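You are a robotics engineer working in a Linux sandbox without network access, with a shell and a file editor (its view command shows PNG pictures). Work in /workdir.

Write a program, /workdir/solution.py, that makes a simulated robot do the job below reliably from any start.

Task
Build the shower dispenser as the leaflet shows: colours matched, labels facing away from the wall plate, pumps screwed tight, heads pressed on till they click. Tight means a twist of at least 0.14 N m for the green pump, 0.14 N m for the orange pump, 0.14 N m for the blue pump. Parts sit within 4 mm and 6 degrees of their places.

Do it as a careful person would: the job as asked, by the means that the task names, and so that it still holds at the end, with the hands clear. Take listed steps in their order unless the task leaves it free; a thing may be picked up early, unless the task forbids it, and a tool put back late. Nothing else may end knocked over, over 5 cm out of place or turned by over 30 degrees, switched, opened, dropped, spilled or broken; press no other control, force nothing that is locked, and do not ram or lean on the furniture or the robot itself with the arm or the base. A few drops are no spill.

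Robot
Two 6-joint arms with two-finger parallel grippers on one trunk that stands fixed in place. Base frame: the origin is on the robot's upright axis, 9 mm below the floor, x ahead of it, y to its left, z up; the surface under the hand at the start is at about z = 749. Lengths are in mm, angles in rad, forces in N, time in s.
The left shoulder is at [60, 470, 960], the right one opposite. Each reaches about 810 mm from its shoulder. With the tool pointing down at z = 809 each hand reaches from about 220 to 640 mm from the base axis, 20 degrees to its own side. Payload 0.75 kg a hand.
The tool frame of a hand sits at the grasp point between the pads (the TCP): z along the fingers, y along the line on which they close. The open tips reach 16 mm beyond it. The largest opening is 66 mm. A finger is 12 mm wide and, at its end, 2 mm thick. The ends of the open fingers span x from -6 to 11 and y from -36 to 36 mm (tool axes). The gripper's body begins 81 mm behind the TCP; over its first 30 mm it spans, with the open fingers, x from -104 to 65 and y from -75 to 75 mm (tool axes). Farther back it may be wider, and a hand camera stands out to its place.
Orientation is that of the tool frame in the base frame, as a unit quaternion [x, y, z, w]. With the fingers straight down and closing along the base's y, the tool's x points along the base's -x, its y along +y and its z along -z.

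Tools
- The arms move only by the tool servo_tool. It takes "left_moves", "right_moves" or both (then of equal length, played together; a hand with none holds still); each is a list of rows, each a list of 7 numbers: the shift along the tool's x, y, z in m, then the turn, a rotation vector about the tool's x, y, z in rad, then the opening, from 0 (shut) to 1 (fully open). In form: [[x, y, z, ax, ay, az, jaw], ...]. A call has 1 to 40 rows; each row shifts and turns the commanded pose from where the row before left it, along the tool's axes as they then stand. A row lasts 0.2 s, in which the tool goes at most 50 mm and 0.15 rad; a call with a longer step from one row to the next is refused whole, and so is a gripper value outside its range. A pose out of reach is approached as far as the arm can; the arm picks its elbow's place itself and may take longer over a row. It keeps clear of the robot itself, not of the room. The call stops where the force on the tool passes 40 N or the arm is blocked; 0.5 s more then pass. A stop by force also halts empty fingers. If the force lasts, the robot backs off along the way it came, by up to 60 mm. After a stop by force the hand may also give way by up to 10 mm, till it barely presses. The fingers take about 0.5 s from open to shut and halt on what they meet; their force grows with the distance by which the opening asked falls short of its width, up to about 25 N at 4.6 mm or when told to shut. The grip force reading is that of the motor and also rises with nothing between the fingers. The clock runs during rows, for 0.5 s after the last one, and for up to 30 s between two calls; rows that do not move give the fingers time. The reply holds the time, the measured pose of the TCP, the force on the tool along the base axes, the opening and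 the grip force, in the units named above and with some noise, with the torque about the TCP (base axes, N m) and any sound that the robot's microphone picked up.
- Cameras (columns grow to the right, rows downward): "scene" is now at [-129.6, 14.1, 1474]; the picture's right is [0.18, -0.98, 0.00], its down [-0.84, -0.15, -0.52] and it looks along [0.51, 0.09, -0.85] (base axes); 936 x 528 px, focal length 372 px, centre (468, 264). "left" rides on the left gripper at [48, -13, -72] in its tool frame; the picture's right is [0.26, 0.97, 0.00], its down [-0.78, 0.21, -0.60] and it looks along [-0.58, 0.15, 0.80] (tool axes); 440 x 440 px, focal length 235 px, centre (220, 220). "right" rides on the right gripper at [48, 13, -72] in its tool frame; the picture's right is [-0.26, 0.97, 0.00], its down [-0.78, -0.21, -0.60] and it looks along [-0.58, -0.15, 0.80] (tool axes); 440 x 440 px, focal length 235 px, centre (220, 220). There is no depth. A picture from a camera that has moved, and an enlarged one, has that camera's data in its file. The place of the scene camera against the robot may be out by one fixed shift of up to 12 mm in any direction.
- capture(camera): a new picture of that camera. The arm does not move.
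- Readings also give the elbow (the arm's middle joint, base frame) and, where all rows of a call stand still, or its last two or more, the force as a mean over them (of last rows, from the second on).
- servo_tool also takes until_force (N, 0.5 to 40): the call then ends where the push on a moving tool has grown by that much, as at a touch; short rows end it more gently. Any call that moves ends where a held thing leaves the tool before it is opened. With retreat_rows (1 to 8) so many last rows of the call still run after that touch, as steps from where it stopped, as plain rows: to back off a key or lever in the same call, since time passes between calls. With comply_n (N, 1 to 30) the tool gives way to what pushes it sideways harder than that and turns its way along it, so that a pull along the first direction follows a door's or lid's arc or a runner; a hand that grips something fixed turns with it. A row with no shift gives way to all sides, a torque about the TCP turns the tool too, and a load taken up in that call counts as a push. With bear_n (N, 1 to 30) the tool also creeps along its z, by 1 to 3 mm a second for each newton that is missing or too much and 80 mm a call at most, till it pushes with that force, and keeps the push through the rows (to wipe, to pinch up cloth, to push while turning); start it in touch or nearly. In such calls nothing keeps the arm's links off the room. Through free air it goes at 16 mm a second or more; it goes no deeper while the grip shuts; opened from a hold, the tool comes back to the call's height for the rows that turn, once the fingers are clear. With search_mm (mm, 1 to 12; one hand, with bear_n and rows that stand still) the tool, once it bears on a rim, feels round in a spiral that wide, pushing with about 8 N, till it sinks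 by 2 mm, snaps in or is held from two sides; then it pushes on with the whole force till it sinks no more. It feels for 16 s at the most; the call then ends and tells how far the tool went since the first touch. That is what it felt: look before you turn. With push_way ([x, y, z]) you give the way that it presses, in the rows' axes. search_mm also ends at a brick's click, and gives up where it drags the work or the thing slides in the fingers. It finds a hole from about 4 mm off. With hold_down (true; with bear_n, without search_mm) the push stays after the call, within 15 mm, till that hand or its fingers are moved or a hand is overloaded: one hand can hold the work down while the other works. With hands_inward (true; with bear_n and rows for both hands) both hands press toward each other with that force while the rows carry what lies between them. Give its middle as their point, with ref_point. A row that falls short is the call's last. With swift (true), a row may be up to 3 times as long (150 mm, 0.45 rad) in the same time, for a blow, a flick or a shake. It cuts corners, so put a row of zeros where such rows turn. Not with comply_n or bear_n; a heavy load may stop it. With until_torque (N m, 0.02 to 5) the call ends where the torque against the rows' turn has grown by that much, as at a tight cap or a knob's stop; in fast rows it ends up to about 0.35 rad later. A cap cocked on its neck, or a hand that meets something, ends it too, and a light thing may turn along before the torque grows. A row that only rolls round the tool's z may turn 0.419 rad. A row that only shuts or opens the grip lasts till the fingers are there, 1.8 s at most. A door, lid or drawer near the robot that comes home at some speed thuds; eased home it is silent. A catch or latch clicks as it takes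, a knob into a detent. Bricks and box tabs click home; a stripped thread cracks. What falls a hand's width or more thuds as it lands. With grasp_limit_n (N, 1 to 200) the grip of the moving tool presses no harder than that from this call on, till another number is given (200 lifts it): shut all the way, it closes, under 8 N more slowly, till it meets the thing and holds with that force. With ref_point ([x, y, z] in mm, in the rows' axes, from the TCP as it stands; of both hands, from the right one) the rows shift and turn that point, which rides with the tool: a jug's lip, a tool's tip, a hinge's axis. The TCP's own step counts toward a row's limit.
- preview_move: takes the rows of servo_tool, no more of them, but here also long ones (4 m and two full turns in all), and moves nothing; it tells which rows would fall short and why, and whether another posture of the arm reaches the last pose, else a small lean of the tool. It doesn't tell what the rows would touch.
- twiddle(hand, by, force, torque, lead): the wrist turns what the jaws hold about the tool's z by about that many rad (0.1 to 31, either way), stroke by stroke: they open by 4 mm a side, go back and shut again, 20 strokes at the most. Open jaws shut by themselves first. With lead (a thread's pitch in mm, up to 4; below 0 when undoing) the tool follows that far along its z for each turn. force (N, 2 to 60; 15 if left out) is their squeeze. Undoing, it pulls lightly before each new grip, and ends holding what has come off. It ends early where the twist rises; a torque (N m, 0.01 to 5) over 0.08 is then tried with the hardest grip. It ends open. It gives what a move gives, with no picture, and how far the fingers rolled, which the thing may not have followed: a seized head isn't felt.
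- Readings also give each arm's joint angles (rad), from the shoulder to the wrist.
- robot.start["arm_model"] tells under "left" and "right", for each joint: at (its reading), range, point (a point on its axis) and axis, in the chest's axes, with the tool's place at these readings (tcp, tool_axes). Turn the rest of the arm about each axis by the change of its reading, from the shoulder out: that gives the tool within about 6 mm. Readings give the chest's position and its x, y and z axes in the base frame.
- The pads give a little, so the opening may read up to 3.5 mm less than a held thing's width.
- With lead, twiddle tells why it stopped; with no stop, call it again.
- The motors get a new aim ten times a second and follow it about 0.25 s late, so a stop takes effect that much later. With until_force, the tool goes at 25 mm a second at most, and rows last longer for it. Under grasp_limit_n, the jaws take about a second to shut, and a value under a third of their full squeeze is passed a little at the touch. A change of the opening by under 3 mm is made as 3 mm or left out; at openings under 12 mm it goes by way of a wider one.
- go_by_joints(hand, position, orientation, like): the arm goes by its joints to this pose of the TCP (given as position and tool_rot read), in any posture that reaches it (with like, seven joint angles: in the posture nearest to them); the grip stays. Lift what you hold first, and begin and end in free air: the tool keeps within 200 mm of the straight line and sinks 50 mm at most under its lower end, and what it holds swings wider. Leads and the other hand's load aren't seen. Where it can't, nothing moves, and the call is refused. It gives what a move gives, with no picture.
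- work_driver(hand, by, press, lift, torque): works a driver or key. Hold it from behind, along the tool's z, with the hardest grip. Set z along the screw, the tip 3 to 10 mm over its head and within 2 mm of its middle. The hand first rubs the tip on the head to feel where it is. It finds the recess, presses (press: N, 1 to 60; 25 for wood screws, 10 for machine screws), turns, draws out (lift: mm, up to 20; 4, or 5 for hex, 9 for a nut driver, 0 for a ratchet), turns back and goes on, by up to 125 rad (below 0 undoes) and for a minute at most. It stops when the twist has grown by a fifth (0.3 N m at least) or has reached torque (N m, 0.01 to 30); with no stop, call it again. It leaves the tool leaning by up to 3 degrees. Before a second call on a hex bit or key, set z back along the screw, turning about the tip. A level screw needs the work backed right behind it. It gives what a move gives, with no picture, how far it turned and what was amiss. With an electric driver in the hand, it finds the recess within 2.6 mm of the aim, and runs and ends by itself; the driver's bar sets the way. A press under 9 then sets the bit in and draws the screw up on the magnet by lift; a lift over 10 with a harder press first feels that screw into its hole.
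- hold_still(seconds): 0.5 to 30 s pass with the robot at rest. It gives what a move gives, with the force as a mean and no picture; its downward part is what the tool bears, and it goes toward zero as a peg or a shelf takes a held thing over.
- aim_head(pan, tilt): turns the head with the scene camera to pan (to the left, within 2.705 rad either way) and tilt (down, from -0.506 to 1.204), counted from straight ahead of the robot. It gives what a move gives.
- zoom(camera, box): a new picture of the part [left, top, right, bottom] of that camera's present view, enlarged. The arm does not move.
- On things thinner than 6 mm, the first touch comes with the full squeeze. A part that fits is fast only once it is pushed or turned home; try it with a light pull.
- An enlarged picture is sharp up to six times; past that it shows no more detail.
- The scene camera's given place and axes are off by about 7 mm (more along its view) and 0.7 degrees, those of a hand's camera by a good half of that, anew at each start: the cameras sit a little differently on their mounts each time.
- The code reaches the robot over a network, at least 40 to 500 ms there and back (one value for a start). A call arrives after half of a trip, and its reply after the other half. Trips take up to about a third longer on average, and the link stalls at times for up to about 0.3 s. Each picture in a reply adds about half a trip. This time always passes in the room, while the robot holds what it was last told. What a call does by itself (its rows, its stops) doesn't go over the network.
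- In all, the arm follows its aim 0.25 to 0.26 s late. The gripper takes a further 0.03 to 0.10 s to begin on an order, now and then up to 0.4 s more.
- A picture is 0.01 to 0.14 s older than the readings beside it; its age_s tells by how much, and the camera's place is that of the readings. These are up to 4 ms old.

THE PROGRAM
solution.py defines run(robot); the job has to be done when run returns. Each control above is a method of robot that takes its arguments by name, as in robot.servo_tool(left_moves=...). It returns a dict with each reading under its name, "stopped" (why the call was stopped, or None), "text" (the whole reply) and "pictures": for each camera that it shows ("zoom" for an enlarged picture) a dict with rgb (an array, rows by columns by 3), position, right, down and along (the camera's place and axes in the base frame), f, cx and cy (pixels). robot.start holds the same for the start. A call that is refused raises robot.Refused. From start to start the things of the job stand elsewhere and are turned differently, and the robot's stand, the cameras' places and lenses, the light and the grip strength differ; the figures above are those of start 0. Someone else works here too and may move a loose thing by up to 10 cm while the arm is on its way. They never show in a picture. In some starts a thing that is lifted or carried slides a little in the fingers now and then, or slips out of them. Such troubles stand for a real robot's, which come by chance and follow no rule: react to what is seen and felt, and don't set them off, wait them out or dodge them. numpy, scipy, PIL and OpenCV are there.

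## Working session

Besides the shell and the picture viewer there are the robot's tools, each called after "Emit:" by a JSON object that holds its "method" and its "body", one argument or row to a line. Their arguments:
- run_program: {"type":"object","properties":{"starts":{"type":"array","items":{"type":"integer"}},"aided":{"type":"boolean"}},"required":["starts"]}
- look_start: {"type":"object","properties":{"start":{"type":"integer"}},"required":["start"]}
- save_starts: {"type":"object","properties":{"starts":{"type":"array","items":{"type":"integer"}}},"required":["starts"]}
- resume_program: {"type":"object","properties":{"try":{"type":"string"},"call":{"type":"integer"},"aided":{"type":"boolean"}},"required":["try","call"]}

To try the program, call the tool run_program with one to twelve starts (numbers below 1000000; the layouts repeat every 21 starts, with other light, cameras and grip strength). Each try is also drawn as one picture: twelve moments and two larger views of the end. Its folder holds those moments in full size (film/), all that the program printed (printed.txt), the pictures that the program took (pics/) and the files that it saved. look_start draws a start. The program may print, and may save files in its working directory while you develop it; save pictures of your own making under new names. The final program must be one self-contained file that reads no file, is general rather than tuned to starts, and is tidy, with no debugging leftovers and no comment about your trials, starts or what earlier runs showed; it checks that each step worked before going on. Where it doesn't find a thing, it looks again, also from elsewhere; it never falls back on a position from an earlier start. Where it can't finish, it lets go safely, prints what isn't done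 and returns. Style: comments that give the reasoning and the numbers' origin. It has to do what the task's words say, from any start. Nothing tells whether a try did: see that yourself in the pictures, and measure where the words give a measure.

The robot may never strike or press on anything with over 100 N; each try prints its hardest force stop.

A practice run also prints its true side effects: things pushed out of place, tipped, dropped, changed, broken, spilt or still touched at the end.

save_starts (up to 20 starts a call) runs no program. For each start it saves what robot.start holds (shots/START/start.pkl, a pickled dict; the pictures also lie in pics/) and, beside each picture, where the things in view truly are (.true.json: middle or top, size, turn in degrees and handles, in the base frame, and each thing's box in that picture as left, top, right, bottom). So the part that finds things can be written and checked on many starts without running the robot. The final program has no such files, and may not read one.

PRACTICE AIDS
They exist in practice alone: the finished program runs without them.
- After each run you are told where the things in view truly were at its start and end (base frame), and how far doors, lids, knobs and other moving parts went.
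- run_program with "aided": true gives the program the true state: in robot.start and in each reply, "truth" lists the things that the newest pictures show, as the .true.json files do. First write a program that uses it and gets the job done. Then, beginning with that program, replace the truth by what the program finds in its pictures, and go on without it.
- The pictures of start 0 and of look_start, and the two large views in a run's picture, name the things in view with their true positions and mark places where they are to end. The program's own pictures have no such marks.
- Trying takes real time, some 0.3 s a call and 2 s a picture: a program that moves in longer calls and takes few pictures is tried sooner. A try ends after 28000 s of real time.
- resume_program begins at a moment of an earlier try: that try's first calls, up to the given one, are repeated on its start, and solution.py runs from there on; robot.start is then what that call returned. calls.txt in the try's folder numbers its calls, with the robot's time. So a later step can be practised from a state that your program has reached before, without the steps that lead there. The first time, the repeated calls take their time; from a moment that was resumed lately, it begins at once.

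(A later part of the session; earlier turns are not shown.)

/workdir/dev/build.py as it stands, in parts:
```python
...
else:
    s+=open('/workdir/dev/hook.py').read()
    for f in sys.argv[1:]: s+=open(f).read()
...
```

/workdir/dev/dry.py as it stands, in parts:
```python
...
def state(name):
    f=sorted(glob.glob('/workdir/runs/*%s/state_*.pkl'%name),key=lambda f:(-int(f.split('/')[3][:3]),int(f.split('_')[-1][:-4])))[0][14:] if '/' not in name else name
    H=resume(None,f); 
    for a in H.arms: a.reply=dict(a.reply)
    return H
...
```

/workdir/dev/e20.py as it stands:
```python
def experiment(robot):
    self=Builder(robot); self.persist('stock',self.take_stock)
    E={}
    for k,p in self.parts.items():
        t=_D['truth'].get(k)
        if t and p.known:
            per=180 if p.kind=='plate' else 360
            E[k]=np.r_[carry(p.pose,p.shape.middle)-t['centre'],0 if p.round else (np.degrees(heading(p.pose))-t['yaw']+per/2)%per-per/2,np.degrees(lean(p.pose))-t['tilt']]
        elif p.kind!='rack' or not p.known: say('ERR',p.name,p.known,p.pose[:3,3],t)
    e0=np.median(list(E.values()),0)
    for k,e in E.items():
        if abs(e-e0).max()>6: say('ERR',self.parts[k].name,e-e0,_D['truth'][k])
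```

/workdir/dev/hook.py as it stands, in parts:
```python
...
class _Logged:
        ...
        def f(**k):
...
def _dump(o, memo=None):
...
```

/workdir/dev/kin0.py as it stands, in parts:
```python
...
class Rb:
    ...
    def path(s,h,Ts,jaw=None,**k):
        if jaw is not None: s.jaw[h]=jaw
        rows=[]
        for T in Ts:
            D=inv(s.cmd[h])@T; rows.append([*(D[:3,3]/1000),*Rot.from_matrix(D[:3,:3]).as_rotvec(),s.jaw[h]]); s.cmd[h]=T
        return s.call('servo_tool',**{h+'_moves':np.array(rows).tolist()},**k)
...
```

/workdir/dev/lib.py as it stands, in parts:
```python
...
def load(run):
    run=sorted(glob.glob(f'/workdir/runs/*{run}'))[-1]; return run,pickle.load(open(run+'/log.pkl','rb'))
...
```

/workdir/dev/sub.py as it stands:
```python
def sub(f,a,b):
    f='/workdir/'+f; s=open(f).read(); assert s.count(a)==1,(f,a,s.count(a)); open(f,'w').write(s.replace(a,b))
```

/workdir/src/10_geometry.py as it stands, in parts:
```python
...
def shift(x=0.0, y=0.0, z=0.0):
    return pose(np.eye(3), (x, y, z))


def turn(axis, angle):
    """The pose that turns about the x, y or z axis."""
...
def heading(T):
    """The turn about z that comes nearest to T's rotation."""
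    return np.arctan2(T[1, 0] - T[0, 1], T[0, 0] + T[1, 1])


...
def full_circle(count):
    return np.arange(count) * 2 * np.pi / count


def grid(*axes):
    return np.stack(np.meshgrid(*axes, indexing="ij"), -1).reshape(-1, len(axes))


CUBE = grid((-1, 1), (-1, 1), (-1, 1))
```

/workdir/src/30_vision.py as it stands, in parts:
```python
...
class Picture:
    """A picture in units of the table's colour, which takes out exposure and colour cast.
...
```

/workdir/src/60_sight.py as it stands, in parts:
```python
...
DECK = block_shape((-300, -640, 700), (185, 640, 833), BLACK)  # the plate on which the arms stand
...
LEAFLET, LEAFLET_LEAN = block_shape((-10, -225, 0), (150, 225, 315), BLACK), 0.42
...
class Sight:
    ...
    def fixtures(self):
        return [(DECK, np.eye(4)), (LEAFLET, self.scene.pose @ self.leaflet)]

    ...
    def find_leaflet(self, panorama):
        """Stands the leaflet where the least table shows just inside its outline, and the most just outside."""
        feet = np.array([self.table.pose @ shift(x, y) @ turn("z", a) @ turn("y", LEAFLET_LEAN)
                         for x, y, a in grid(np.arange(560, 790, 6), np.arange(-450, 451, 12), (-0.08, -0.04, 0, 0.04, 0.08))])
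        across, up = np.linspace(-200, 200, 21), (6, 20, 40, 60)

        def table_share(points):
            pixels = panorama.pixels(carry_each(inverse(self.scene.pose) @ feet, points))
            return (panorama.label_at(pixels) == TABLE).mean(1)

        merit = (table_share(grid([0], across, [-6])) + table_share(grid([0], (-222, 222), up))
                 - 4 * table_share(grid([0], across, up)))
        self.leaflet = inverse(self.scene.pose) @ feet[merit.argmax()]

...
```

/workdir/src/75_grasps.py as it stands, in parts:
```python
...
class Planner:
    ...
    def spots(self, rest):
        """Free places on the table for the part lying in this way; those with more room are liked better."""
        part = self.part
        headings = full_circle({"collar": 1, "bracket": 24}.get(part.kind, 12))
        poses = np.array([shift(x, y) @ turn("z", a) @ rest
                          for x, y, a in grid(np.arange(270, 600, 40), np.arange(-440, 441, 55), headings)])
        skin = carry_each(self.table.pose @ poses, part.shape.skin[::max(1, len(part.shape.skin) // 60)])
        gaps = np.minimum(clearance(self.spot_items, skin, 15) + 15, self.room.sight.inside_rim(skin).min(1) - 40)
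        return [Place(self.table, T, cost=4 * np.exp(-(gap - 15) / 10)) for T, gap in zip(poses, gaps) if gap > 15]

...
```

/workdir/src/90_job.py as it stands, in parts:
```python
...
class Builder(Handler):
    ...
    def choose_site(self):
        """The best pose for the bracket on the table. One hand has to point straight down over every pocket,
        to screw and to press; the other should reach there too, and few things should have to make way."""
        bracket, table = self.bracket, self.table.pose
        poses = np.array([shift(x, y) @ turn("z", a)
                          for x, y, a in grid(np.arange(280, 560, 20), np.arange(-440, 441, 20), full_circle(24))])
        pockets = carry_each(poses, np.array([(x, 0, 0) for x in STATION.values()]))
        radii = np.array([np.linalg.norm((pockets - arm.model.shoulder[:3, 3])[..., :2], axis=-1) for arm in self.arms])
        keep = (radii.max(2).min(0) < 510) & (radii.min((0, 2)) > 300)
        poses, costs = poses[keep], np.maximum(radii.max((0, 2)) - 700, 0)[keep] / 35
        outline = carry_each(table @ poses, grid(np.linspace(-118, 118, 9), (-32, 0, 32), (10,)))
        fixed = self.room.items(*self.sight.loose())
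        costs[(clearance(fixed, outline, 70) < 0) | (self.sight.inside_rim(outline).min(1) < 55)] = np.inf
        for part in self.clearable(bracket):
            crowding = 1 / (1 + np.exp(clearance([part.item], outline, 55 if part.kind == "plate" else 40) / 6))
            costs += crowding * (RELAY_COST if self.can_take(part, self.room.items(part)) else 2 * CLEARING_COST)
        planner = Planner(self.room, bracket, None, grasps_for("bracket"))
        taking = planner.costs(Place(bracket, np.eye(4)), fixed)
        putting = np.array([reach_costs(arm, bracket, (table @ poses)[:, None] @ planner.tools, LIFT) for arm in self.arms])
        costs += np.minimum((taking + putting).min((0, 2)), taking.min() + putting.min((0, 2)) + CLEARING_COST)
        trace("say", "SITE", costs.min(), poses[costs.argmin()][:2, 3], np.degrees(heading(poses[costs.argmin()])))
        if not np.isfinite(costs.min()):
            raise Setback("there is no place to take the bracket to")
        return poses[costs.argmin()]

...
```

Emit:
{"method": "run_program", "body": {
  "starts": [4,5,6,7,8,10,11,12,13,14,15,16],
  "aided": true
}}

```text
start 4: the program ran to its end; ended at 1 s after 2 calls; force stops 0; side effects: none; picture: runs/036_start4/film.png
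truly, at the start (base frame, mm): dispenser bracket middle [475.0, -60.0, 780.0], turned 1.0 degrees; shampoo bottle middle [317.0, 155.0, 818.0], turned -155.0 degrees; green collar middle [505.0, -179.0, 750.0], turned -7.0 degrees; conditioner bottle middle [406.0, 153.0, 818.0], turned 103.0 degrees; orange collar middle [566.0, 38.0, 750.0], turned -86.0 degrees; body wash bottle middle [372.0, 57.0, 818.0], turned -108.0 degrees; blue collar middle [493.0, 267.0, 750.0], turned 118.0 degrees; neck plate middle [367.0, -225.0, 753.0], turned -129.0 degrees; green pump middle [411.0, -592.0, 757.0], turned -169.0 degrees; green pump head middle [323.0, -520.0, 754.0], turned 158.0 degrees; orange pump middle [511.0, -194.0, 759.0], turned -27.0 degrees; orange pump head middle [566.0, -404.0, 754.0], turned 65.0 degrees; blue pump middle [320.0, -536.0, 766.0], turned -69.0 degrees; blue pump head middle [501.0, -245.0, 754.0], turned 112.0 degrees; dispenser leaflet middle [737.0, -159.0, 878.0], turned -88.0 degrees
truly, at the end (base frame, mm): dispenser bracket middle [475.0, -60.0, 780.0], turned 1.0 degrees; shampoo bottle middle [317.0, 155.0, 818.0], turned -155.0 degrees; green collar middle [505.0, -179.0, 750.0], turned -7.0 degrees; conditioner bottle middle [406.0, 153.0, 818.0], turned 103.0 degrees; orange collar middle [566.0, 38.0, 750.0], turned -86.0 degrees; body wash bottle middle [372.0, 57.0, 818.0], turned -108.0 degrees; blue collar middle [493.0, 267.0, 750.0], turned 118.0 degrees; neck plate middle [367.0, -225.0, 753.0], turned -129.0 degrees; green pump middle [411.0, -592.0, 757.0], turned -169.0 degrees; green pump head middle [323.0, -520.0, 754.0], turned 158.0 degrees; orange pump middle [511.0, -194.0, 759.0], turned -27.0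 degrees; orange pump head middle [566.0, -404.0, 754.0], turned 65.0 degrees; blue pump middle [320.0, -536.0, 766.0], turned -69.0 degrees; blue pump head middle [501.0, -245.0, 754.0], turned 112.0 degrees; dispenser leaflet middle [737.0, -159.0, 878.0], turned -88.0 degrees
^^
  File "solution.py", line 1433, in _squeeze
    gaps = self.gaps(arm, [waypoints[0], *spaced(arm.side, waypoints, 20)])
  File "solution.py", line 1420, in gaps
    gaps = np.minimum(clearance(self.items(), centres, radii),
                                ~~~~~~~~~~^^
  File "solution.py", line 1414, in items
    return self.sight.fixtures() + [part.item for part in self.sight.known() if not (part.in_hand or part in ignored)]
           ~~~~~~~~~~~~~~~~~~~^^
  File "solution.py", line 982, in fixtures
    return [(DECK, np.eye(4)), (LEAFLET, self.scene.pose @ self.leaflet)]
                                         ^^^^^^^^^^^^^^^
AttributeError: 'NoneType' object has no attribute 'pose'

start 5: the program ran to its end; ended at 1 s after 2 calls; force stops 0; side effects: none; picture: runs/036_start5/film.png
truly, at the start (base frame, mm): dispenser bracket middle [400.0, 127.0, 767.0], turned 148.0 degrees; shampoo bottle middle [582.0, 125.0, 804.0], turned 141.0 degrees; green collar middle [598.0, 265.0, 736.0], turned -168.0 degrees; conditioner bottle middle [569.0, 468.0, 804.0], turned -14.0 degrees; orange collar middle [309.0, 450.0, 736.0], turned -38.0 degrees; body wash bottle middle [387.0, 565.0, 804.0], turned -153.0 degrees; blue collar middle [388.0, 306.0, 736.0], turned 55.0 degrees; neck plate middle [420.0, -124.0, 740.0], turned 10.0 degrees; green pump middle [538.0, -438.0, 744.0], turned 157.0 degrees; green pump head middle [417.0, -381.0, 741.0], turned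 25.0 degrees; orange pump middle [383.0, -166.0, 750.0], turned -112.0 degrees; orange pump head middle [360.0, -16.0, 741.0], turned 97.0 degrees; blue pump middle [483.0, -402.0, 744.0], turned 126.0 degrees; blue pump head middle [554.0, -336.0, 741.0], turned 120.0 degrees
truly, at the end (base frame, mm): dispenser bracket middle [400.0, 127.0, 767.0], turned 148.0 degrees; shampoo bottle middle [582.0, 125.0, 804.0], turned 141.0 degrees; green collar middle [598.0, 265.0, 736.0], turned -168.0 degrees; conditioner bottle middle [569.0, 468.0, 804.0], turned -14.0 degrees; orange collar middle [309.0, 450.0, 736.0], turned -38.0 degrees; body wash bottle middle [387.0, 565.0, 804.0], turned -153.0 degrees; blue collar middle [388.0, 306.0, 736.0], turned 55.0 degrees; neck plate middle [420.0, -124.0, 740.0], turned 10.0 degrees; green pump middle [538.0, -438.0, 744.0], turned 157.0 degrees; green pump head middle [417.0, -381.0, 741.0], turned 25.0 degrees; orange pump middle [383.0, -166.0, 750.0], turned -112.0 degrees; orange pump head middle [360.0, -16.0, 741.0], turned 97.0 degrees; blue pump middle [483.0, -402.0, 744.0], turned 126.0 degrees; blue pump head middle [554.0, -336.0, 741.0], turned 120.0 degrees
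^^
  File "solution.py", line 1433, in _squeeze
    gaps = self.gaps(arm, [waypoints[0], *spaced(arm.side, waypoints, 20)])
  File "solution.py", line 1420, in gaps
    gaps = np.minimum(clearance(self.items(), centres, radii),
                                ~~~~~~~~~~^^
  File "solution.py", line 1414, in items
    return self.sight.fixtures() + [part.item for part in self.sight.known() if not (part.in_hand or part in ignored)]
           ~~~~~~~~~~~~~~~~~~~^^
  File "solution.py", line 982, in fixtures
    return [(DECK, np.eye(4)), (LEAFLET, self.scene.pose @ self.leaflet)]
                                         ^^^^^^^^^^^^^^^
AttributeError: 'NoneType' object has no attribute 'pose'

start 6: the program ran to its end; ended at 1 s after 2 calls; force stops 0; side effects: none; picture: runs/036_start6/film.png
truly, at the start (base frame, mm): dispenser bracket middle [432.0, -138.0, 780.0], turned 84.0 degrees; shampoo bottle middle [619.0, 394.0, 817.0], turned 81.0 degrees; green collar middle [396.0, 253.0, 749.0], turned -141.0 degrees; conditioner bottle middle [300.0, 318.0, 817.0], turned -113.0 degrees; orange collar middle [571.0, 150.0, 749.0], turned 139.0 degrees; body wash bottle middle [539.0, 53.0, 817.0], turned 176.0 degrees; blue collar middle [527.0, -74.0, 749.0], turned 174.0 degrees; neck plate middle [292.0, 74.0, 753.0], turned 85.0 degrees; green pump middle [344.0, -174.0, 756.0], turned 137.0 degrees; green pump head middle [385.0, -324.0, 754.0], turned 13.0 degrees; orange pump middle [459.0, -463.0, 756.0], turned -47.0 degrees; orange pump head middle [407.0, -461.0, 754.0], turned 91.0 degrees; blue pump middle [633.0, -337.0, 757.0], turned 157.0 degrees; blue pump head middle [383.0, 68.0, 754.0], turned 95.0 degrees
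truly, at the end (base frame, mm): dispenser bracket middle [432.0, -138.0, 780.0], turned 84.0 degrees; shampoo bottle middle [619.0, 394.0, 817.0], turned 81.0 degrees; green collar middle [396.0, 253.0, 749.0], turned -141.0 degrees; conditioner bottle middle [300.0, 318.0, 817.0], turned -113.0 degrees; orange collar middle [571.0, 150.0, 749.0], turned 139.0 degrees; body wash bottle middle [539.0, 53.0, 817.0], turned 176.0 degrees; blue collar middle [527.0, -74.0, 749.0], turned 174.0 degrees; neck plate middle [292.0, 74.0, 753.0], turned 85.0 degrees; green pump middle [344.0, -174.0, 756.0], turned 137.0 degrees; green pump head middle [385.0, -324.0, 754.0], turned 13.0 degrees; orange pump middle [459.0, -463.0, 756.0], turned -47.0 degrees; orange pump head middle [407.0, -461.0, 754.0], turned 91.0 degrees; blue pump middle [633.0, -337.0, 757.0], turned 157.0 degrees; blue pump head middle [383.0, 68.0, 754.0], turned 95.0 degrees
^^
  File "solution.py", line 1433, in _squeeze
    gaps = self.gaps(arm, [waypoints[0], *spaced(arm.side, waypoints, 20)])
  File "solution.py", line 1420, in gaps
    gaps = np.minimum(clearance(self.items(), centres, radii),
                                ~~~~~~~~~~^^
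  File "solution.py", line 1414, in items
    return self.sight.fixtures() + [part.item for part in self.sight.known() if not (part.in_hand or part in ignored)]
           ~~~~~~~~~~~~~~~~~~~^^
  File "solution.py", line 982, in fixtures
    return [(DECK, np.eye(4)), (LEAFLET, self.scene.pose @ self.leaflet)]
                                         ^^^^^^^^^^^^^^^
AttributeError: 'NoneType' object has no attribute 'pose'

start 7: the program ran to its end; ended at 1 s after 2 calls; force stops 0; side effects: none; picture: runs/036_start7/film.png
truly, at the start (base frame, mm): dispenser bracket middle [450.0, -45.0, 771.0], turned -89.0 degrees; shampoo bottle middle [508.0, 161.0, 809.0], turned -53.0 degrees; green collar middle [423.0, 128.0, 741.0], turned -14.0 degrees; conditioner bottle middle [483.0, 272.0, 809.0], turned 104.0 degrees; body wash bottle middle [584.0, -87.0, 809.0], turned -90.0 degrees; blue collar middle [354.0, 245.0, 741.0], turned 107.0 degrees; neck plate middle [308.0, 49.0, 744.0], turned 91.0 degrees; green pump middle [577.0, -371.0, 748.0], turned -133.0 degrees; green pump head middle [366.0, -341.0, 745.0], turned 45.0 degrees; orange pump middle [304.0, -384.0, 748.0], turned 1.0 degrees; orange pump head middle [260.0, -148.0, 745.0], turned 162.0 degrees; blue pump middle [266.0, -69.0, 748.0], turned -147.0 degrees; blue pump head middle [581.0, -198.0, 745.0], turned 14.0 degrees
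truly, at the end (base frame, mm): dispenser bracket middle [450.0, -45.0, 771.0], turned -89.0 degrees; shampoo bottle middle [508.0, 161.0, 809.0], turned -53.0 degrees; green collar middle [423.0, 128.0, 741.0], turned -14.0 degrees; conditioner bottle middle [483.0, 272.0, 809.0], turned 104.0 degrees; body wash bottle middle [584.0, -87.0, 809.0], turned -90.0 degrees; blue collar middle [354.0, 245.0, 741.0], turned 107.0 degrees; neck plate middle [308.0, 49.0, 744.0], turned 91.0 degrees; green pump middle [577.0, -371.0, 748.0], turned -133.0 degrees; green pump head middle [366.0, -341.0, 745.0], turned 45.0 degrees; orange pump middle [304.0, -384.0, 748.0], turned 1.0 degrees; orange pump head middle [260.0, -148.0, 745.0], turned 162.0 degrees; blue pump middle [266.0, -69.0, 748.0], turned -147.0 degrees; blue pump head middle [581.0, -198.0, 745.0], turned 14.0 degrees
^^
  File "solution.py", line 1433, in _squeeze
    gaps = self.gaps(arm, [waypoints[0], *spaced(arm.side, waypoints, 20)])
  File "solution.py", line 1420, in gaps
    gaps = np.minimum(clearance(self.items(), centres, radii),
                                ~~~~~~~~~~^^
  File "solution.py", line 1414, in items
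    return self.sight.fixtures() + [part.item for part in self.sight.known() if not (part.in_hand or part in ignored)]
           ~~~~~~~~~~~~~~~~~~~^^
  File "solution.py", line 982, in fixtures
    return [(DECK, np.eye(4)), (LEAFLET, self.scene.pose @ self.leaflet)]
                                         ^^^^^^^^^^^^^^^
AttributeError: 'NoneType' object has no attribute 'pose'

start 8: the program ran to its end; ended at 1 s after 2 calls; force stops 0; side effects: none; picture: runs/036_start8/film.png
truly, at the start (base frame, mm): dispenser bracket middle [553.0, -83.0, 776.0], turned 104.0 degrees; shampoo bottle middle [593.0, 234.0, 813.0], turned -6.0 degrees; green collar middle [412.0, 137.0, 745.0], turned -20.0 degrees; conditioner bottle middle [341.0, 225.0, 813.0], turned -8.0 degrees; orange collar middle [418.0, 335.0, 745.0], turned -57.0 degrees; body wash bottle middle [558.0, 89.0, 813.0], turned -165.0 degrees; blue collar middle [646.0, 385.0, 745.0], turned -7.0 degrees; neck plate middle [333.0, -12.0, 749.0], turned 113.0 degrees; green pump head middle [532.0, -278.0, 750.0], turned -99.0 degrees; orange pump middle [326.0, -256.0, 753.0], turned -58.0 degrees; orange pump head middle [390.0, -544.0, 750.0], turned -32.0 degrees; blue pump middle [385.0, -378.0, 753.0], turned -175.0 degrees; blue pump head middle [554.0, -521.0, 750.0], turned 70.0 degrees
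truly, at the end (base frame, mm): dispenser bracket middle [553.0, -83.0, 776.0], turned 104.0 degrees; shampoo bottle middle [593.0, 234.0, 813.0], turned -6.0 degrees; green collar middle [412.0, 137.0, 745.0], turned -20.0 degrees; conditioner bottle middle [341.0, 225.0, 813.0], turned -8.0 degrees; orange collar middle [418.0, 335.0, 745.0], turned -57.0 degrees; body wash bottle middle [558.0, 89.0, 813.0], turned -165.0 degrees; blue collar middle [646.0, 385.0, 745.0], turned -7.0 degrees; neck plate middle [333.0, -12.0, 749.0], turned 113.0 degrees; green pump head middle [532.0, -278.0, 750.0], turned -99.0 degrees; orange pump middle [326.0, -256.0, 753.0], turned -58.0 degrees; orange pump head middle [390.0, -544.0, 750.0], turned -32.0 degrees; blue pump middle [385.0, -378.0, 753.0], turned -175.0 degrees; blue pump head middle [554.0, -521.0, 750.0], turned 70.0 degrees
^^
  File "solution.py", line 1433, in _squeeze
    gaps = self.gaps(arm, [waypoints[0], *spaced(arm.side, waypoints, 20)])
  File "solution.py", line 1420, in gaps
    gaps = np.minimum(clearance(self.items(), centres, radii),
                                ~~~~~~~~~~^^
  File "solution.py", line 1414, in items
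    return self.sight.fixtures() + [part.item for part in self.sight.known() if not (part.in_hand or part in ignored)]
           ~~~~~~~~~~~~~~~~~~~^^
  File "solution.py", line 982, in fixtures
    return [(DECK, np.eye(4)), (LEAFLET, self.scene.pose @ self.leaflet)]
                                         ^^^^^^^^^^^^^^^
AttributeError: 'NoneType' object has no attribute 'pose'

start 10: the program ran to its end; ended at 0 s after 2 calls; force stops 0; side effects: none; picture: runs/036_start10/film.png
truly, at the start (base frame, mm): dispenser bracket middle [521.0, -9.0, 774.0], turned 95.0 degrees; shampoo bottle middle [400.0, 151.0, 811.0], turned -11.0 degrees; green collar middle [317.0, 305.0, 743.0], turned 167.0 degrees; conditioner bottle middle [349.0, 54.0, 811.0], turned 67.0 degrees; orange collar middle [574.0, 252.0, 743.0], turned -3.0 degrees; body wash bottle middle [428.0, -76.0, 811.0], turned 161.0 degrees; blue collar middle [445.0, 238.0, 743.0], turned 145.0 degrees; neck plate middle [328.0, -253.0, 747.0], turned -172.0 degrees; green pump middle [386.0, -411.0, 750.0], turned 162.0 degrees; green pump head middle [295.0, -367.0, 748.0], turned 145.0 degrees; orange pump middle [306.0, -542.0, 751.0], turned -81.0 degrees; orange pump head middle [422.0, -595.0, 748.0], turned -94.0 degrees; blue pump middle [590.0, -264.0, 750.0], turned 127.0 degrees; dispenser leaflet middle [765.0, -98.0, 871.0], turned -87.0 degrees
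truly, at the end (base frame, mm): dispenser bracket middle [521.0, -9.0, 774.0], turned 95.0 degrees; shampoo bottle middle [400.0, 151.0, 811.0], turned -11.0 degrees; green collar middle [317.0, 305.0, 743.0], turned 167.0 degrees; conditioner bottle middle [349.0, 54.0, 811.0], turned 67.0 degrees; orange collar middle [574.0, 252.0, 743.0], turned -3.0 degrees; body wash bottle middle [428.0, -76.0, 811.0], turned 161.0 degrees; blue collar middle [445.0, 238.0, 743.0], turned 145.0 degrees; neck plate middle [328.0, -253.0, 747.0], turned -172.0 degrees; green pump middle [386.0, -411.0, 750.0], turned 162.0 degrees; green pump head middle [295.0, -367.0, 748.0], turned 145.0 degrees; orange pump middle [306.0, -542.0, 751.0], turned -81.0 degrees; orange pump head middle [422.0, -595.0, 748.0], turned -94.0 degrees; blue pump middle [590.0, -264.0, 750.0], turned 127.0 degrees; dispenser leaflet middle [765.0, -98.0, 871.0], turned -87.0 degrees
^^
  File "solution.py", line 1433, in _squeeze
    gaps = self.gaps(arm, [waypoints[0], *spaced(arm.side, waypoints, 20)])
  File "solution.py", line 1420, in gaps
    gaps = np.minimum(clearance(self.items(), centres, radii),
                                ~~~~~~~~~~^^
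  File "solution.py", line 1414, in items
    return self.sight.fixtures() + [part.item for part in self.sight.known() if not (part.in_hand or part in ignored)]
           ~~~~~~~~~~~~~~~~~~~^^
  File "solution.py", line 982, in fixtures
    return [(DECK, np.eye(4)), (LEAFLET, self.scene.pose @ self.leaflet)]
                                         ^^^^^^^^^^^^^^^
AttributeError: 'NoneType' object has no attribute 'pose'

start 11: the program ran to its end; ended at 1 s after 2 calls; force stops 0; side effects: none; picture: runs/036_start11/film.png
truly, at the start (base frame, mm): dispenser bracket middle [462.0, 2.0, 769.0], turned 166.0 degrees; shampoo bottle middle [575.0, 156.0, 806.0], turned 62.0 degrees; green collar middle [450.0, 404.0, 738.0], turned -26.0 degrees; conditioner bottle middle [620.0, 275.0, 806.0], turned -9.0 degrees; orange collar middle [450.0, 280.0, 738.0], turned -116.0 degrees; body wash bottle middle [397.0, 189.0, 806.0], turned -67.0 degrees; blue collar middle [342.0, 282.0, 738.0], turned -44.0 degrees; neck plate middle [276.0, 30.0, 742.0], turned -96.0 degrees; green pump middle [553.0, -484.0, 745.0], turned -141.0 degrees; green pump head middle [418.0, -479.0, 743.0], turned 164.0 degrees; orange pump middle [391.0, -222.0, 745.0], turned 139.0 degrees; orange pump head middle [444.0, -230.0, 743.0], turned -86.0 degrees; blue pump middle [358.0, -229.0, 745.0], turned 118.0 degrees; blue pump head middle [566.0, -134.0, 743.0], turned 18.0 degrees
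truly, at the end (base frame, mm): dispenser bracket middle [462.0, 2.0, 769.0], turned 166.0 degrees; shampoo bottle middle [575.0, 156.0, 806.0], turned 62.0 degrees; green collar middle [450.0, 404.0, 738.0], turned -26.0 degrees; conditioner bottle middle [620.0, 275.0, 806.0], turned -9.0 degrees; orange collar middle [450.0, 280.0, 738.0], turned -116.0 degrees; body wash bottle middle [397.0, 189.0, 806.0], turned -67.0 degrees; blue collar middle [342.0, 282.0, 738.0], turned -44.0 degrees; neck plate middle [276.0, 30.0, 742.0], turned -96.0 degrees; green pump middle [553.0, -484.0, 745.0], turned -141.0 degrees; green pump head middle [418.0, -479.0, 743.0], turned 164.0 degrees; orange pump middle [391.0, -222.0, 745.0], turned 139.0 degrees; orange pump head middle [444.0, -230.0, 743.0], turned -86.0 degrees; blue pump middle [358.0, -229.0, 745.0], turned 118.0 degrees; blue pump head middle [566.0, -134.0, 743.0], turned 18.0 degrees
^^
  File "solution.py", line 1433, in _squeeze
    gaps = self.gaps(arm, [waypoints[0], *spaced(arm.side, waypoints, 20)])
  File "solution.py", line 1420, in gaps
    gaps = np.minimum(clearance(self.items(), centres, radii),
                                ~~~~~~~~~~^^
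  File "solution.py", line 1414, in items
    return self.sight.fixtures() + [part.item for part in self.sight.known() if not (part.in_hand or part in ignored)]
           ~~~~~~~~~~~~~~~~~~~^^
  File "solution.py", line 982, in fixtures
    return [(DECK, np.eye(4)), (LEAFLET, self.scene.pose @ self.leaflet)]
                                         ^^^^^^^^^^^^^^^
AttributeError: 'NoneType' object has no attribute 'pose'

start 12: the program ran to its end; ended at 0 s after 2 calls; force stops 0; side effects: none; picture: runs/036_start12/film.png
truly, at the start (base frame, mm): dispenser bracket middle [394.0, -108.0, 783.0], turned 67.0 degrees; shampoo bottle middle [391.0, 265.0, 820.0], turned -160.0 degrees; green collar middle [272.0, -9.0, 752.0], turned -71.0 degrees; conditioner bottle middle [517.0, 200.0, 820.0], turned 155.0 degrees; orange collar middle [601.0, 355.0, 752.0], turned -54.0 degrees; body wash bottle middle [431.0, 358.0, 820.0], turned 133.0 degrees; blue collar middle [632.0, 267.0, 752.0], turned 5.0 degrees; neck plate middle [555.0, -110.0, 756.0], turned 82.0 degrees; green pump middle [516.0, -198.0, 767.0], turned 169.0 degrees; green pump head middle [574.0, -412.0, 757.0], turned 117.0 degrees; orange pump middle [316.0, -469.0, 760.0], turned 144.0 degrees; orange pump head middle [284.0, -128.0, 757.0], turned -87.0 degrees; blue pump middle [271.0, -178.0, 760.0], turned -179.0 degrees; blue pump head middle [264.0, -217.0, 756.0], turned 139.0 degrees
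truly, at the end (base frame, mm): dispenser bracket middle [394.0, -108.0, 783.0], turned 67.0 degrees; shampoo bottle middle [391.0, 265.0, 820.0], turned -160.0 degrees; green collar middle [272.0, -9.0, 752.0], turned -71.0 degrees; conditioner bottle middle [517.0, 200.0, 820.0], turned 155.0 degrees; orange collar middle [601.0, 355.0, 752.0], turned -54.0 degrees; body wash bottle middle [431.0, 358.0, 820.0], turned 133.0 degrees; blue collar middle [632.0, 267.0, 752.0], turned 5.0 degrees; neck plate middle [555.0, -110.0, 756.0], turned 82.0 degrees; green pump middle [516.0, -198.0, 767.0], turned 169.0 degrees; green pump head middle [574.0, -412.0, 757.0], turned 117.0 degrees; orange pump middle [316.0, -469.0, 760.0], turned 144.0 degrees; orange pump head middle [284.0, -128.0, 757.0], turned -87.0 degrees; blue pump middle [271.0, -178.0, 760.0], turned -179.0 degrees; blue pump head middle [264.0, -217.0, 756.0], turned 139.0 degrees
^^
  File "solution.py", line 1433, in _squeeze
    gaps = self.gaps(arm, [waypoints[0], *spaced(arm.side, waypoints, 20)])
  File "solution.py", line 1420, in gaps
    gaps = np.minimum(clearance(self.items(), centres, radii),
                                ~~~~~~~~~~^^
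  File "solution.py", line 1414, in items
    return self.sight.fixtures() + [part.item for part in self.sight.known() if not (part.in_hand or part in ignored)]
           ~~~~~~~~~~~~~~~~~~~^^
  File "solution.py", line 982, in fixtures
    return [(DECK, np.eye(4)), (LEAFLET, self.scene.pose @ self.leaflet)]
                                         ^^^^^^^^^^^^^^^
AttributeError: 'NoneType' object has no attribute 'pose'

start 13: the program ran to its end; ended at 1 s after 2 calls; force stops 0; side effects: none; picture: runs/036_start13/film.png
truly, at the start (base frame, mm): dispenser bracket middle [552.0, -339.0, 766.0], turned -96.0 degrees; shampoo bottle middle [597.0, -40.0, 804.0], turned 37.0 degrees; green collar middle [481.0, -92.0, 736.0], turned -70.0 degrees; conditioner bottle middle [371.0, 232.0, 804.0], turned 115.0 degrees; orange collar middle [614.0, 55.0, 736.0], turned -22.0 degrees; body wash bottle middle [699.0, 185.0, 804.0], turned -17.0 degrees; blue collar middle [522.0, 362.0, 736.0], turned 71.0 degrees; neck plate middle [388.0, -39.0, 739.0], turned -95.0 degrees; green pump middle [303.0, -410.0, 743.0], turned -66.0 degrees; green pump head middle [265.0, -400.0, 740.0], turned -152.0 degrees; orange pump middle [383.0, -256.0, 743.0], turned -68.0 degrees; orange pump head middle [651.0, -455.0, 740.0], turned -126.0 degrees; blue pump middle [280.0, -309.0, 743.0], turned 19.0 degrees; blue pump head middle [278.0, -246.0, 740.0], turned 157.0 degrees
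truly, at the end (base frame, mm): dispenser bracket middle [552.0, -339.0, 766.0], turned -96.0 degrees; shampoo bottle middle [597.0, -40.0, 804.0], turned 37.0 degrees; green collar middle [481.0, -92.0, 736.0], turned -70.0 degrees; conditioner bottle middle [371.0, 232.0, 804.0], turned 115.0 degrees; orange collar middle [614.0, 55.0, 736.0], turned -22.0 degrees; body wash bottle middle [699.0, 185.0, 804.0], turned -17.0 degrees; blue collar middle [522.0, 362.0, 736.0], turned 71.0 degrees; neck plate middle [388.0, -39.0, 739.0], turned -95.0 degrees; green pump middle [303.0, -410.0, 743.0], turned -66.0 degrees; green pump head middle [265.0, -400.0, 740.0], turned -152.0 degrees; orange pump middle [383.0, -256.0, 743.0], turned -68.0 degrees; orange pump head middle [651.0, -455.0, 740.0], turned -126.0 degrees; blue pump middle [280.0, -309.0, 743.0], turned 19.0 degrees; blue pump head middle [278.0, -246.0, 740.0], turned 157.0 degrees
^^
  File "solution.py", line 1433, in _squeeze
    gaps = self.gaps(arm, [waypoints[0], *spaced(arm.side, waypoints, 20)])
  File "solution.py", line 1420, in gaps
    gaps = np.minimum(clearance(self.items(), centres, radii),
                                ~~~~~~~~~~^^
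  File "solution.py", line 1414, in items
    return self.sight.fixtures() + [part.item for part in self.sight.known() if not (part.in_hand or part in ignored)]
           ~~~~~~~~~~~~~~~~~~~^^
  File "solution.py", line 982, in fixtures
    return [(DECK, np.eye(4)), (LEAFLET, self.scene.pose @ self.leaflet)]
                                         ^^^^^^^^^^^^^^^
AttributeError: 'NoneType' object has no attribute 'pose'

start 14: the program ran to its end; ended at 1 s after 2 calls; force stops 0; side effects: none; picture: runs/036_start14/film.png
truly, at the start (base frame, mm): dispenser bracket middle [549.0, -133.0, 771.0], turned -80.0 degrees; shampoo bottle middle [712.0, 101.0, 809.0], turned -23.0 degrees; green collar middle [534.0, 96.0, 741.0], turned -74.0 degrees; conditioner bottle middle [599.0, 262.0, 809.0], turned -12.0 degrees; orange collar middle [421.0, 27.0, 741.0], turned -21.0 degrees; body wash bottle middle [632.0, -78.0, 809.0], turned -135.0 degrees; blue collar middle [306.0, 160.0, 741.0], turned -61.0 degrees; neck plate middle [396.0, -140.0, 744.0], turned -78.0 degrees; green pump middle [672.0, -182.0, 748.0], turned -83.0 degrees; green pump head middle [588.0, -318.0, 745.0], turned -153.0 degrees; orange pump middle [382.0, -196.0, 769.0], turned -144.0 degrees; orange pump head middle [479.0, -391.0, 745.0], turned 14.0 degrees; blue pump middle [479.0, -189.0, 759.0], turned 15.0 degrees; blue pump head middle [436.0, -293.0, 745.0], turned 49.0 degrees
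truly, at the end (base frame, mm): dispenser bracket middle [549.0, -133.0, 771.0], turned -80.0 degrees; shampoo bottle middle [712.0, 101.0, 809.0], turned -23.0 degrees; green collar middle [534.0, 96.0, 741.0], turned -74.0 degrees; conditioner bottle middle [599.0, 262.0, 809.0], turned -12.0 degrees; orange collar middle [421.0, 27.0, 741.0], turned -21.0 degrees; body wash bottle middle [632.0, -78.0, 809.0], turned -135.0 degrees; blue collar middle [306.0, 160.0, 741.0], turned -61.0 degrees; neck plate middle [396.0, -140.0, 744.0], turned -78.0 degrees; green pump middle [672.0, -182.0, 748.0], turned -83.0 degrees; green pump head middle [588.0, -318.0, 745.0], turned -153.0 degrees; orange pump middle [382.0, -196.0, 769.0], turned -144.0 degrees; orange pump head middle [479.0, -391.0, 745.0], turned 14.0 degrees; blue pump middle [479.0, -189.0, 759.0], turned 15.0 degrees; blue pump head middle [436.0, -293.0, 745.0], turned 49.0 degrees
^^
  File "solution.py", line 1433, in _squeeze
    gaps = self.gaps(arm, [waypoints[0], *spaced(arm.side, waypoints, 20)])
  File "solution.py", line 1420, in gaps
    gaps = np.minimum(clearance(self.items(), centres, radii),
                                ~~~~~~~~~~^^
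  File "solution.py", line 1414, in items
    return self.sight.fixtures() + [part.item for part in self.sight.known() if not (part.in_hand or part in ignored)]
           ~~~~~~~~~~~~~~~~~~~^^
  File "solution.py", line 982, in fixtures
    return [(DECK, np.eye(4)), (LEAFLET, self.scene.pose @ self.leaflet)]
                                         ^^^^^^^^^^^^^^^
AttributeError: 'NoneType' object has no attribute 'pose'

start 15: the program ran to its end; ended at 1 s after 2 calls; force stops 0; side effects: none; picture: runs/036_start15/film.png
truly, at the start (base frame, mm): dispenser bracket middle [482.0, 63.0, 783.0], turned 85.0 degrees; shampoo bottle middle [377.0, 192.0, 821.0], turned -12.0 degrees; green collar middle [586.0, 175.0, 753.0], turned 76.0 degrees; conditioner bottle middle [517.0, 290.0, 821.0], turned -49.0 degrees; orange collar middle [597.0, 45.0, 753.0], turned 45.0 degrees; body wash bottle middle [413.0, 374.0, 821.0], turned 135.0 degrees; blue collar middle [601.0, 284.0, 753.0], turned -140.0 degrees; neck plate middle [343.0, 21.0, 756.0], turned 66.0 degrees; green pump middle [382.0, -494.0, 760.0], turned 171.0 degrees; green pump head middle [461.0, -231.0, 757.0], turned 14.0 degrees; orange pump middle [458.0, -454.0, 760.0], turned -128.0 degrees; orange pump head middle [647.0, -458.0, 757.0], turned 100.0 degrees; blue pump middle [460.0, -266.0, 760.0], turned -148.0 degrees; blue pump head middle [696.0, -339.0, 757.0], turned 13.0 degrees
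truly, at the end (base frame, mm): dispenser bracket middle [482.0, 63.0, 783.0], turned 85.0 degrees; shampoo bottle middle [377.0, 192.0, 821.0], turned -12.0 degrees; green collar middle [586.0, 175.0, 753.0], turned 76.0 degrees; conditioner bottle middle [517.0, 290.0, 821.0], turned -49.0 degrees; orange collar middle [597.0, 45.0, 753.0], turned 45.0 degrees; body wash bottle middle [413.0, 374.0, 821.0], turned 135.0 degrees; blue collar middle [601.0, 284.0, 753.0], turned -140.0 degrees; neck plate middle [343.0, 21.0, 756.0], turned 66.0 degrees; green pump middle [382.0, -494.0, 760.0], turned 171.0 degrees; green pump head middle [461.0, -231.0, 757.0], turned 14.0 degrees; orange pump middle [458.0, -454.0, 760.0], turned -128.0 degrees; orange pump head middle [647.0, -458.0, 757.0], turned 100.0 degrees; blue pump middle [460.0, -266.0, 760.0], turned -148.0 degrees; blue pump head middle [696.0, -339.0, 757.0], turned 13.0 degrees
^^
  File "solution.py", line 1433, in _squeeze
    gaps = self.gaps(arm, [waypoints[0], *spaced(arm.side, waypoints, 20)])
  File "solution.py", line 1420, in gaps
    gaps = np.minimum(clearance(self.items(), centres, radii),
                                ~~~~~~~~~~^^
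  File "solution.py", line 1414, in items
    return self.sight.fixtures() + [part.item for part in self.sight.known() if not (part.in_hand or part in ignored)]
           ~~~~~~~~~~~~~~~~~~~^^
  File "solution.py", line 982, in fixtures
    return [(DECK, np.eye(4)), (LEAFLET, self.scene.pose @ self.leaflet)]
                                         ^^^^^^^^^^^^^^^
AttributeError: 'NoneType' object has no attribute 'pose'

start 16: the program ran to its end; ended at 1 s after 2 calls; force stops 0; side effects: none; picture: runs/036_start16/film.png
truly, at the start (base frame, mm): dispenser bracket middle [576.0, -26.0, 782.0], turned -91.0 degrees; shampoo bottle middle [625.0, 304.0, 820.0], turned 147.0 degrees; green collar middle [312.0, 368.0, 752.0], turned -86.0 degrees; conditioner bottle middle [432.0, 460.0, 820.0], turned 134.0 degrees; orange collar middle [555.0, 367.0, 752.0], turned 93.0 degrees; body wash bottle middle [315.0, 505.0, 820.0], turned 156.0 degrees; blue collar middle [312.0, 286.0, 752.0], turned -70.0 degrees; neck plate middle [457.0, 182.0, 755.0], turned -28.0 degrees; green pump middle [675.0, -310.0, 760.0], turned 44.0 degrees; green pump head middle [599.0, -396.0, 756.0], turned -103.0 degrees; orange pump middle [360.0, -89.0, 760.0], turned 129.0 degrees; orange pump head middle [491.0, -91.0, 756.0], turned 0.0 degrees; blue pump middle [681.0, -378.0, 759.0], turned -53.0 degrees; blue pump head middle [412.0, -72.0, 756.0], turned 179.0 degrees
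truly, at the end (base frame, mm): dispenser bracket middle [576.0, -26.0, 782.0], turned -91.0 degrees; shampoo bottle middle [625.0, 304.0, 820.0], turned 147.0 degrees; green collar middle [312.0, 368.0, 752.0], turned -86.0 degrees; conditioner bottle middle [432.0, 460.0, 820.0], turned 134.0 degrees; orange collar middle [555.0, 367.0, 752.0], turned 93.0 degrees; body wash bottle middle [315.0, 505.0, 820.0], turned 156.0 degrees; blue collar middle [312.0, 286.0, 752.0], turned -70.0 degrees; neck plate middle [457.0, 182.0, 755.0], turned -28.0 degrees; green pump middle [675.0, -310.0, 760.0], turned 44.0 degrees; green pump head middle [599.0, -396.0, 756.0], turned -103.0 degrees; orange pump middle [360.0, -89.0, 760.0], turned 129.0 degrees; orange pump head middle [491.0, -91.0, 756.0], turned 0.0 degrees; blue pump middle [681.0, -378.0, 759.0], turned -53.0 degrees; blue pump head middle [412.0, -72.0, 756.0], turned 179.0 degrees
^^
  File "solution.py", line 1433, in _squeeze
    gaps = self.gaps(arm, [waypoints[0], *spaced(arm.side, waypoints, 20)])
  File "solution.py", line 1420, in gaps
    gaps = np.minimum(clearance(self.items(), centres, radii),
                                ~~~~~~~~~~^^
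  File "solution.py", line 1414, in items
    return self.sight.fixtures() + [part.item for part in self.sight.known() if not (part.in_hand or part in ignored)]
           ~~~~~~~~~~~~~~~~~~~^^
  File "solution.py", line 982, in fixtures
    return [(DECK, np.eye(4)), (LEAFLET, self.scene.pose @ self.leaflet)]
                                         ^^^^^^^^^^^^^^^
AttributeError: 'NoneType' object has no attribute 'pose'
```

```bash
cd /workdir && python3 - <<'E'
import sys; sys.path.insert(0,'/workdir/dev')
from sub import sub
sub('src/60_sight.py','''        return [(DECK, np.eye(4)), (LEAFLET, self.scene.pose @ self.leaflet)]''','''        return [(DECK, np.eye(4))] + ([] if self.leaflet is None else [(LEAFLET, self.scene.pose @ self.leaflet)])''')
E
rm -rf runs/036_*; python3 dev/build.py dev/e20.py
```

```text
2542 lines
```

Emit:
{"method": "run_program", "body": {
  "starts": [15,16],
  "aided": true
}}

```text
start 15: the program ran to its end; ended at 78 s after 33 calls; force stops 0; side effects: none; picture: runs/037_start15/film.png
truly, at the start (base frame, mm): dispenser bracket middle [482.0, 63.0, 783.0], turned 85.0 degrees; shampoo bottle middle [377.0, 192.0, 821.0], turned -12.0 degrees; green collar middle [586.0, 175.0, 753.0], turned 76.0 degrees; conditioner bottle middle [517.0, 290.0, 821.0], turned -49.0 degrees; orange collar middle [597.0, 45.0, 753.0], turned 45.0 degrees; body wash bottle middle [413.0, 374.0, 821.0], turned 135.0 degrees; blue collar middle [601.0, 284.0, 753.0], turned -140.0 degrees; neck plate middle [343.0, 21.0, 756.0], turned 66.0 degrees; green pump middle [382.0, -494.0, 760.0], turned 171.0 degrees; green pump head middle [461.0, -231.0, 757.0], turned 14.0 degrees; orange pump middle [458.0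, -454.0, 760.0], turned -128.0 degrees; orange pump head middle [647.0, -458.0, 757.0], turned 100.0 degrees; blue pump middle [460.0, -266.0, 760.0], turned -148.0 degrees; blue pump head middle [696.0, -339.0, 757.0], turned 13.0 degrees
truly, at the end (base frame, mm): dispenser bracket middle [482.0, 63.0, 783.0], turned 85.0 degrees; shampoo bottle middle [377.0, 192.0, 821.0], turned -12.0 degrees; green collar middle [586.0, 175.0, 753.0], turned 76.0 degrees; conditioner bottle middle [517.0, 290.0, 821.0], turned -49.0 degrees; orange collar middle [597.0, 45.0, 753.0], turned 45.0 degrees; body wash bottle middle [413.0, 374.0, 821.0], turned 135.0 degrees; blue collar middle [601.0, 284.0, 753.0], turned -140.0 degrees; neck plate middle [343.0, 21.0, 756.0], turned 66.0 degrees; green pump middle [382.0, -494.0, 760.0], turned 171.0 degrees; green pump head middle [461.0, -231.0, 757.0], turned 14.0 degrees; orange pump middle [458.0, -454.0, 760.0], turned -128.0 degrees; orange pump head middle [647.0, -458.0, 757.0], turned 100.0 degrees; blue pump middle [460.0, -266.0, 760.0], turned -148.0 degrees; blue pump head middle [696.0, -339.0, 757.0], turned 13.0 degrees

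start 16: the program ran to its end; ended at 72 s after 33 calls; force stops 0; side effects: none; picture: runs/037_start16/film.png
truly, at the start (base frame, mm): dispenser bracket middle [576.0, -26.0, 782.0], turned -91.0 degrees; shampoo bottle middle [625.0, 304.0, 820.0], turned 147.0 degrees; green collar middle [312.0, 368.0, 752.0], turned -86.0 degrees; conditioner bottle middle [432.0, 460.0, 820.0], turned 134.0 degrees; orange collar middle [555.0, 367.0, 752.0], turned 93.0 degrees; body wash bottle middle [315.0, 505.0, 820.0], turned 156.0 degrees; blue collar middle [312.0, 286.0, 752.0], turned -70.0 degrees; neck plate middle [457.0, 182.0, 755.0], turned -28.0 degrees; green pump middle [675.0, -310.0, 760.0], turned 44.0 degrees; green pump head middle [599.0, -396.0, 756.0], turned -103.0 degrees; orange pump middle [360.0, -89.0, 760.0], turned 129.0 degrees; orange pump head middle [491.0, -91.0, 756.0], turned 0.0 degrees; blue pump middle [681.0, -378.0, 759.0], turned -53.0 degrees; blue pump head middle [412.0, -72.0, 756.0], turned 179.0 degrees
truly, at the end (base frame, mm): dispenser bracket middle [576.0, -26.0, 782.0], turned -91.0 degrees; shampoo bottle middle [625.0, 304.0, 820.0], turned 147.0 degrees; green collar middle [312.0, 368.0, 752.0], turned -86.0 degrees; conditioner bottle middle [432.0, 460.0, 820.0], turned 134.0 degrees; orange collar middle [555.0, 367.0, 752.0], turned 93.0 degrees; body wash bottle middle [315.0, 505.0, 820.0], turned 156.0 degrees; blue collar middle [312.0, 286.0, 752.0], turned -70.0 degrees; neck plate middle [457.0, 182.0, 755.0], turned -28.0 degrees; green pump middle [675.0, -310.0, 760.0], turned 44.0 degrees; green pump head middle [599.0, -396.0, 756.0], turned -103.0 degrees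; orange pump middle [360.0, -89.0, 760.0], turned 129.0 degrees; orange pump head middle [491.0, -91.0, 756.0], turned 0.0 degrees; blue pump middle [681.0, -378.0, 759.0], turned -53.0 degrees; blue pump head middle [412.0, -72.0, 756.0], turned 179.0 degrees; dispenser leaflet middle [862.0, 209.0, 880.0], turned -72.0 degrees
```

```bash
cd /workdir && python3 - <<'E'
import sys; sys.path.insert(0,'/workdir/dev')
from sub import sub
sub('src/60_sight.py','''        feet = np.array([self.table.pose @ shift(x, y) @ turn("z", a) @ turn("y", LEAFLET_LEAN)
                         for x, y, a in grid(np.arange(560, 790, 6), np.arange(-450, 451, 12), (-0.08, -0.04, 0, 0.04, 0.08))])
''','''        feet = (self.table.pose @ level_poses(np.arange(560, 860, 7), np.arange(-500, 501, 14), np.arange(-0.5, 0.51, 0.05))
                @ turn("y", LEAFLET_LEAN))
''')
sub('src/10_geometry.py','''CUBE = grid''','''def level_poses(xs, ys, headings):
    """The poses in the plane z = 0 with every combination of these positions and headings."""
    places = np.array([shift(x, y) for x, y in grid(xs, ys)])
    return (places[:, None] @ np.array([turn("z", a) for a in headings])).reshape(-1, 4, 4)


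CUBE = grid''')
sub('src/75_grasps.py','''        poses = np.array([shift(x, y) @ turn("z", a) @ rest
                          for x, y, a in grid(np.arange(270, 600, 40), np.arange(-440, 441, 55), headings)])
''','''        poses = level_poses(np.arange(270, 600, 40), np.arange(-440, 441, 55), headings) @ rest
''')
sub('src/90_job.py','''        poses = np.array([shift(x, y) @ turn("z", a)
                          for x, y, a in grid(np.arange(280, 560, 20), np.arange(-440, 441, 20), full_circle(24))])
''','''        poses = level_poses(np.arange(280, 560, 20), np.arange(-440, 441, 20), full_circle(24))
''')
E
grep -hE "ERR|SETBACK|SEARCH" runs/037*/trace.txt | cut -c1-200; python3 - <<'E'
import sys; sys.path.insert(0,'/workdir/dev')
from dry import *
for s in (15,16):
    H=state('start%d'%s); run='/workdir/runs/037_start%d'%s; f = pickle.load(open(run + '/log.pkl', 'rb'))['fits'][0]
    p=Picture(cv2.imread(f"{run}/bal/{f['pic']}.png").astype(np.float32) / 120, *f['args']); t=time.time(); H.sight.find_leaflet(p)
    T=H.sight.fixtures()[1][1]; print(s,T[:3,3],np.degrees(heading(T)).round(1),round(time.time()-t,1)); pickle.dump(_dump(H) if '_dump' in globals() else sys.modules['dry']._dump(H),open(run+'/state_033.pkl','wb'))
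E
python3 dev/build.py dev/e20.py
```

```text
15 [707. -24. 744.] -11.5 1.5
16 [770.  186.  743.4] 17.2 1.4
2546 lines
```

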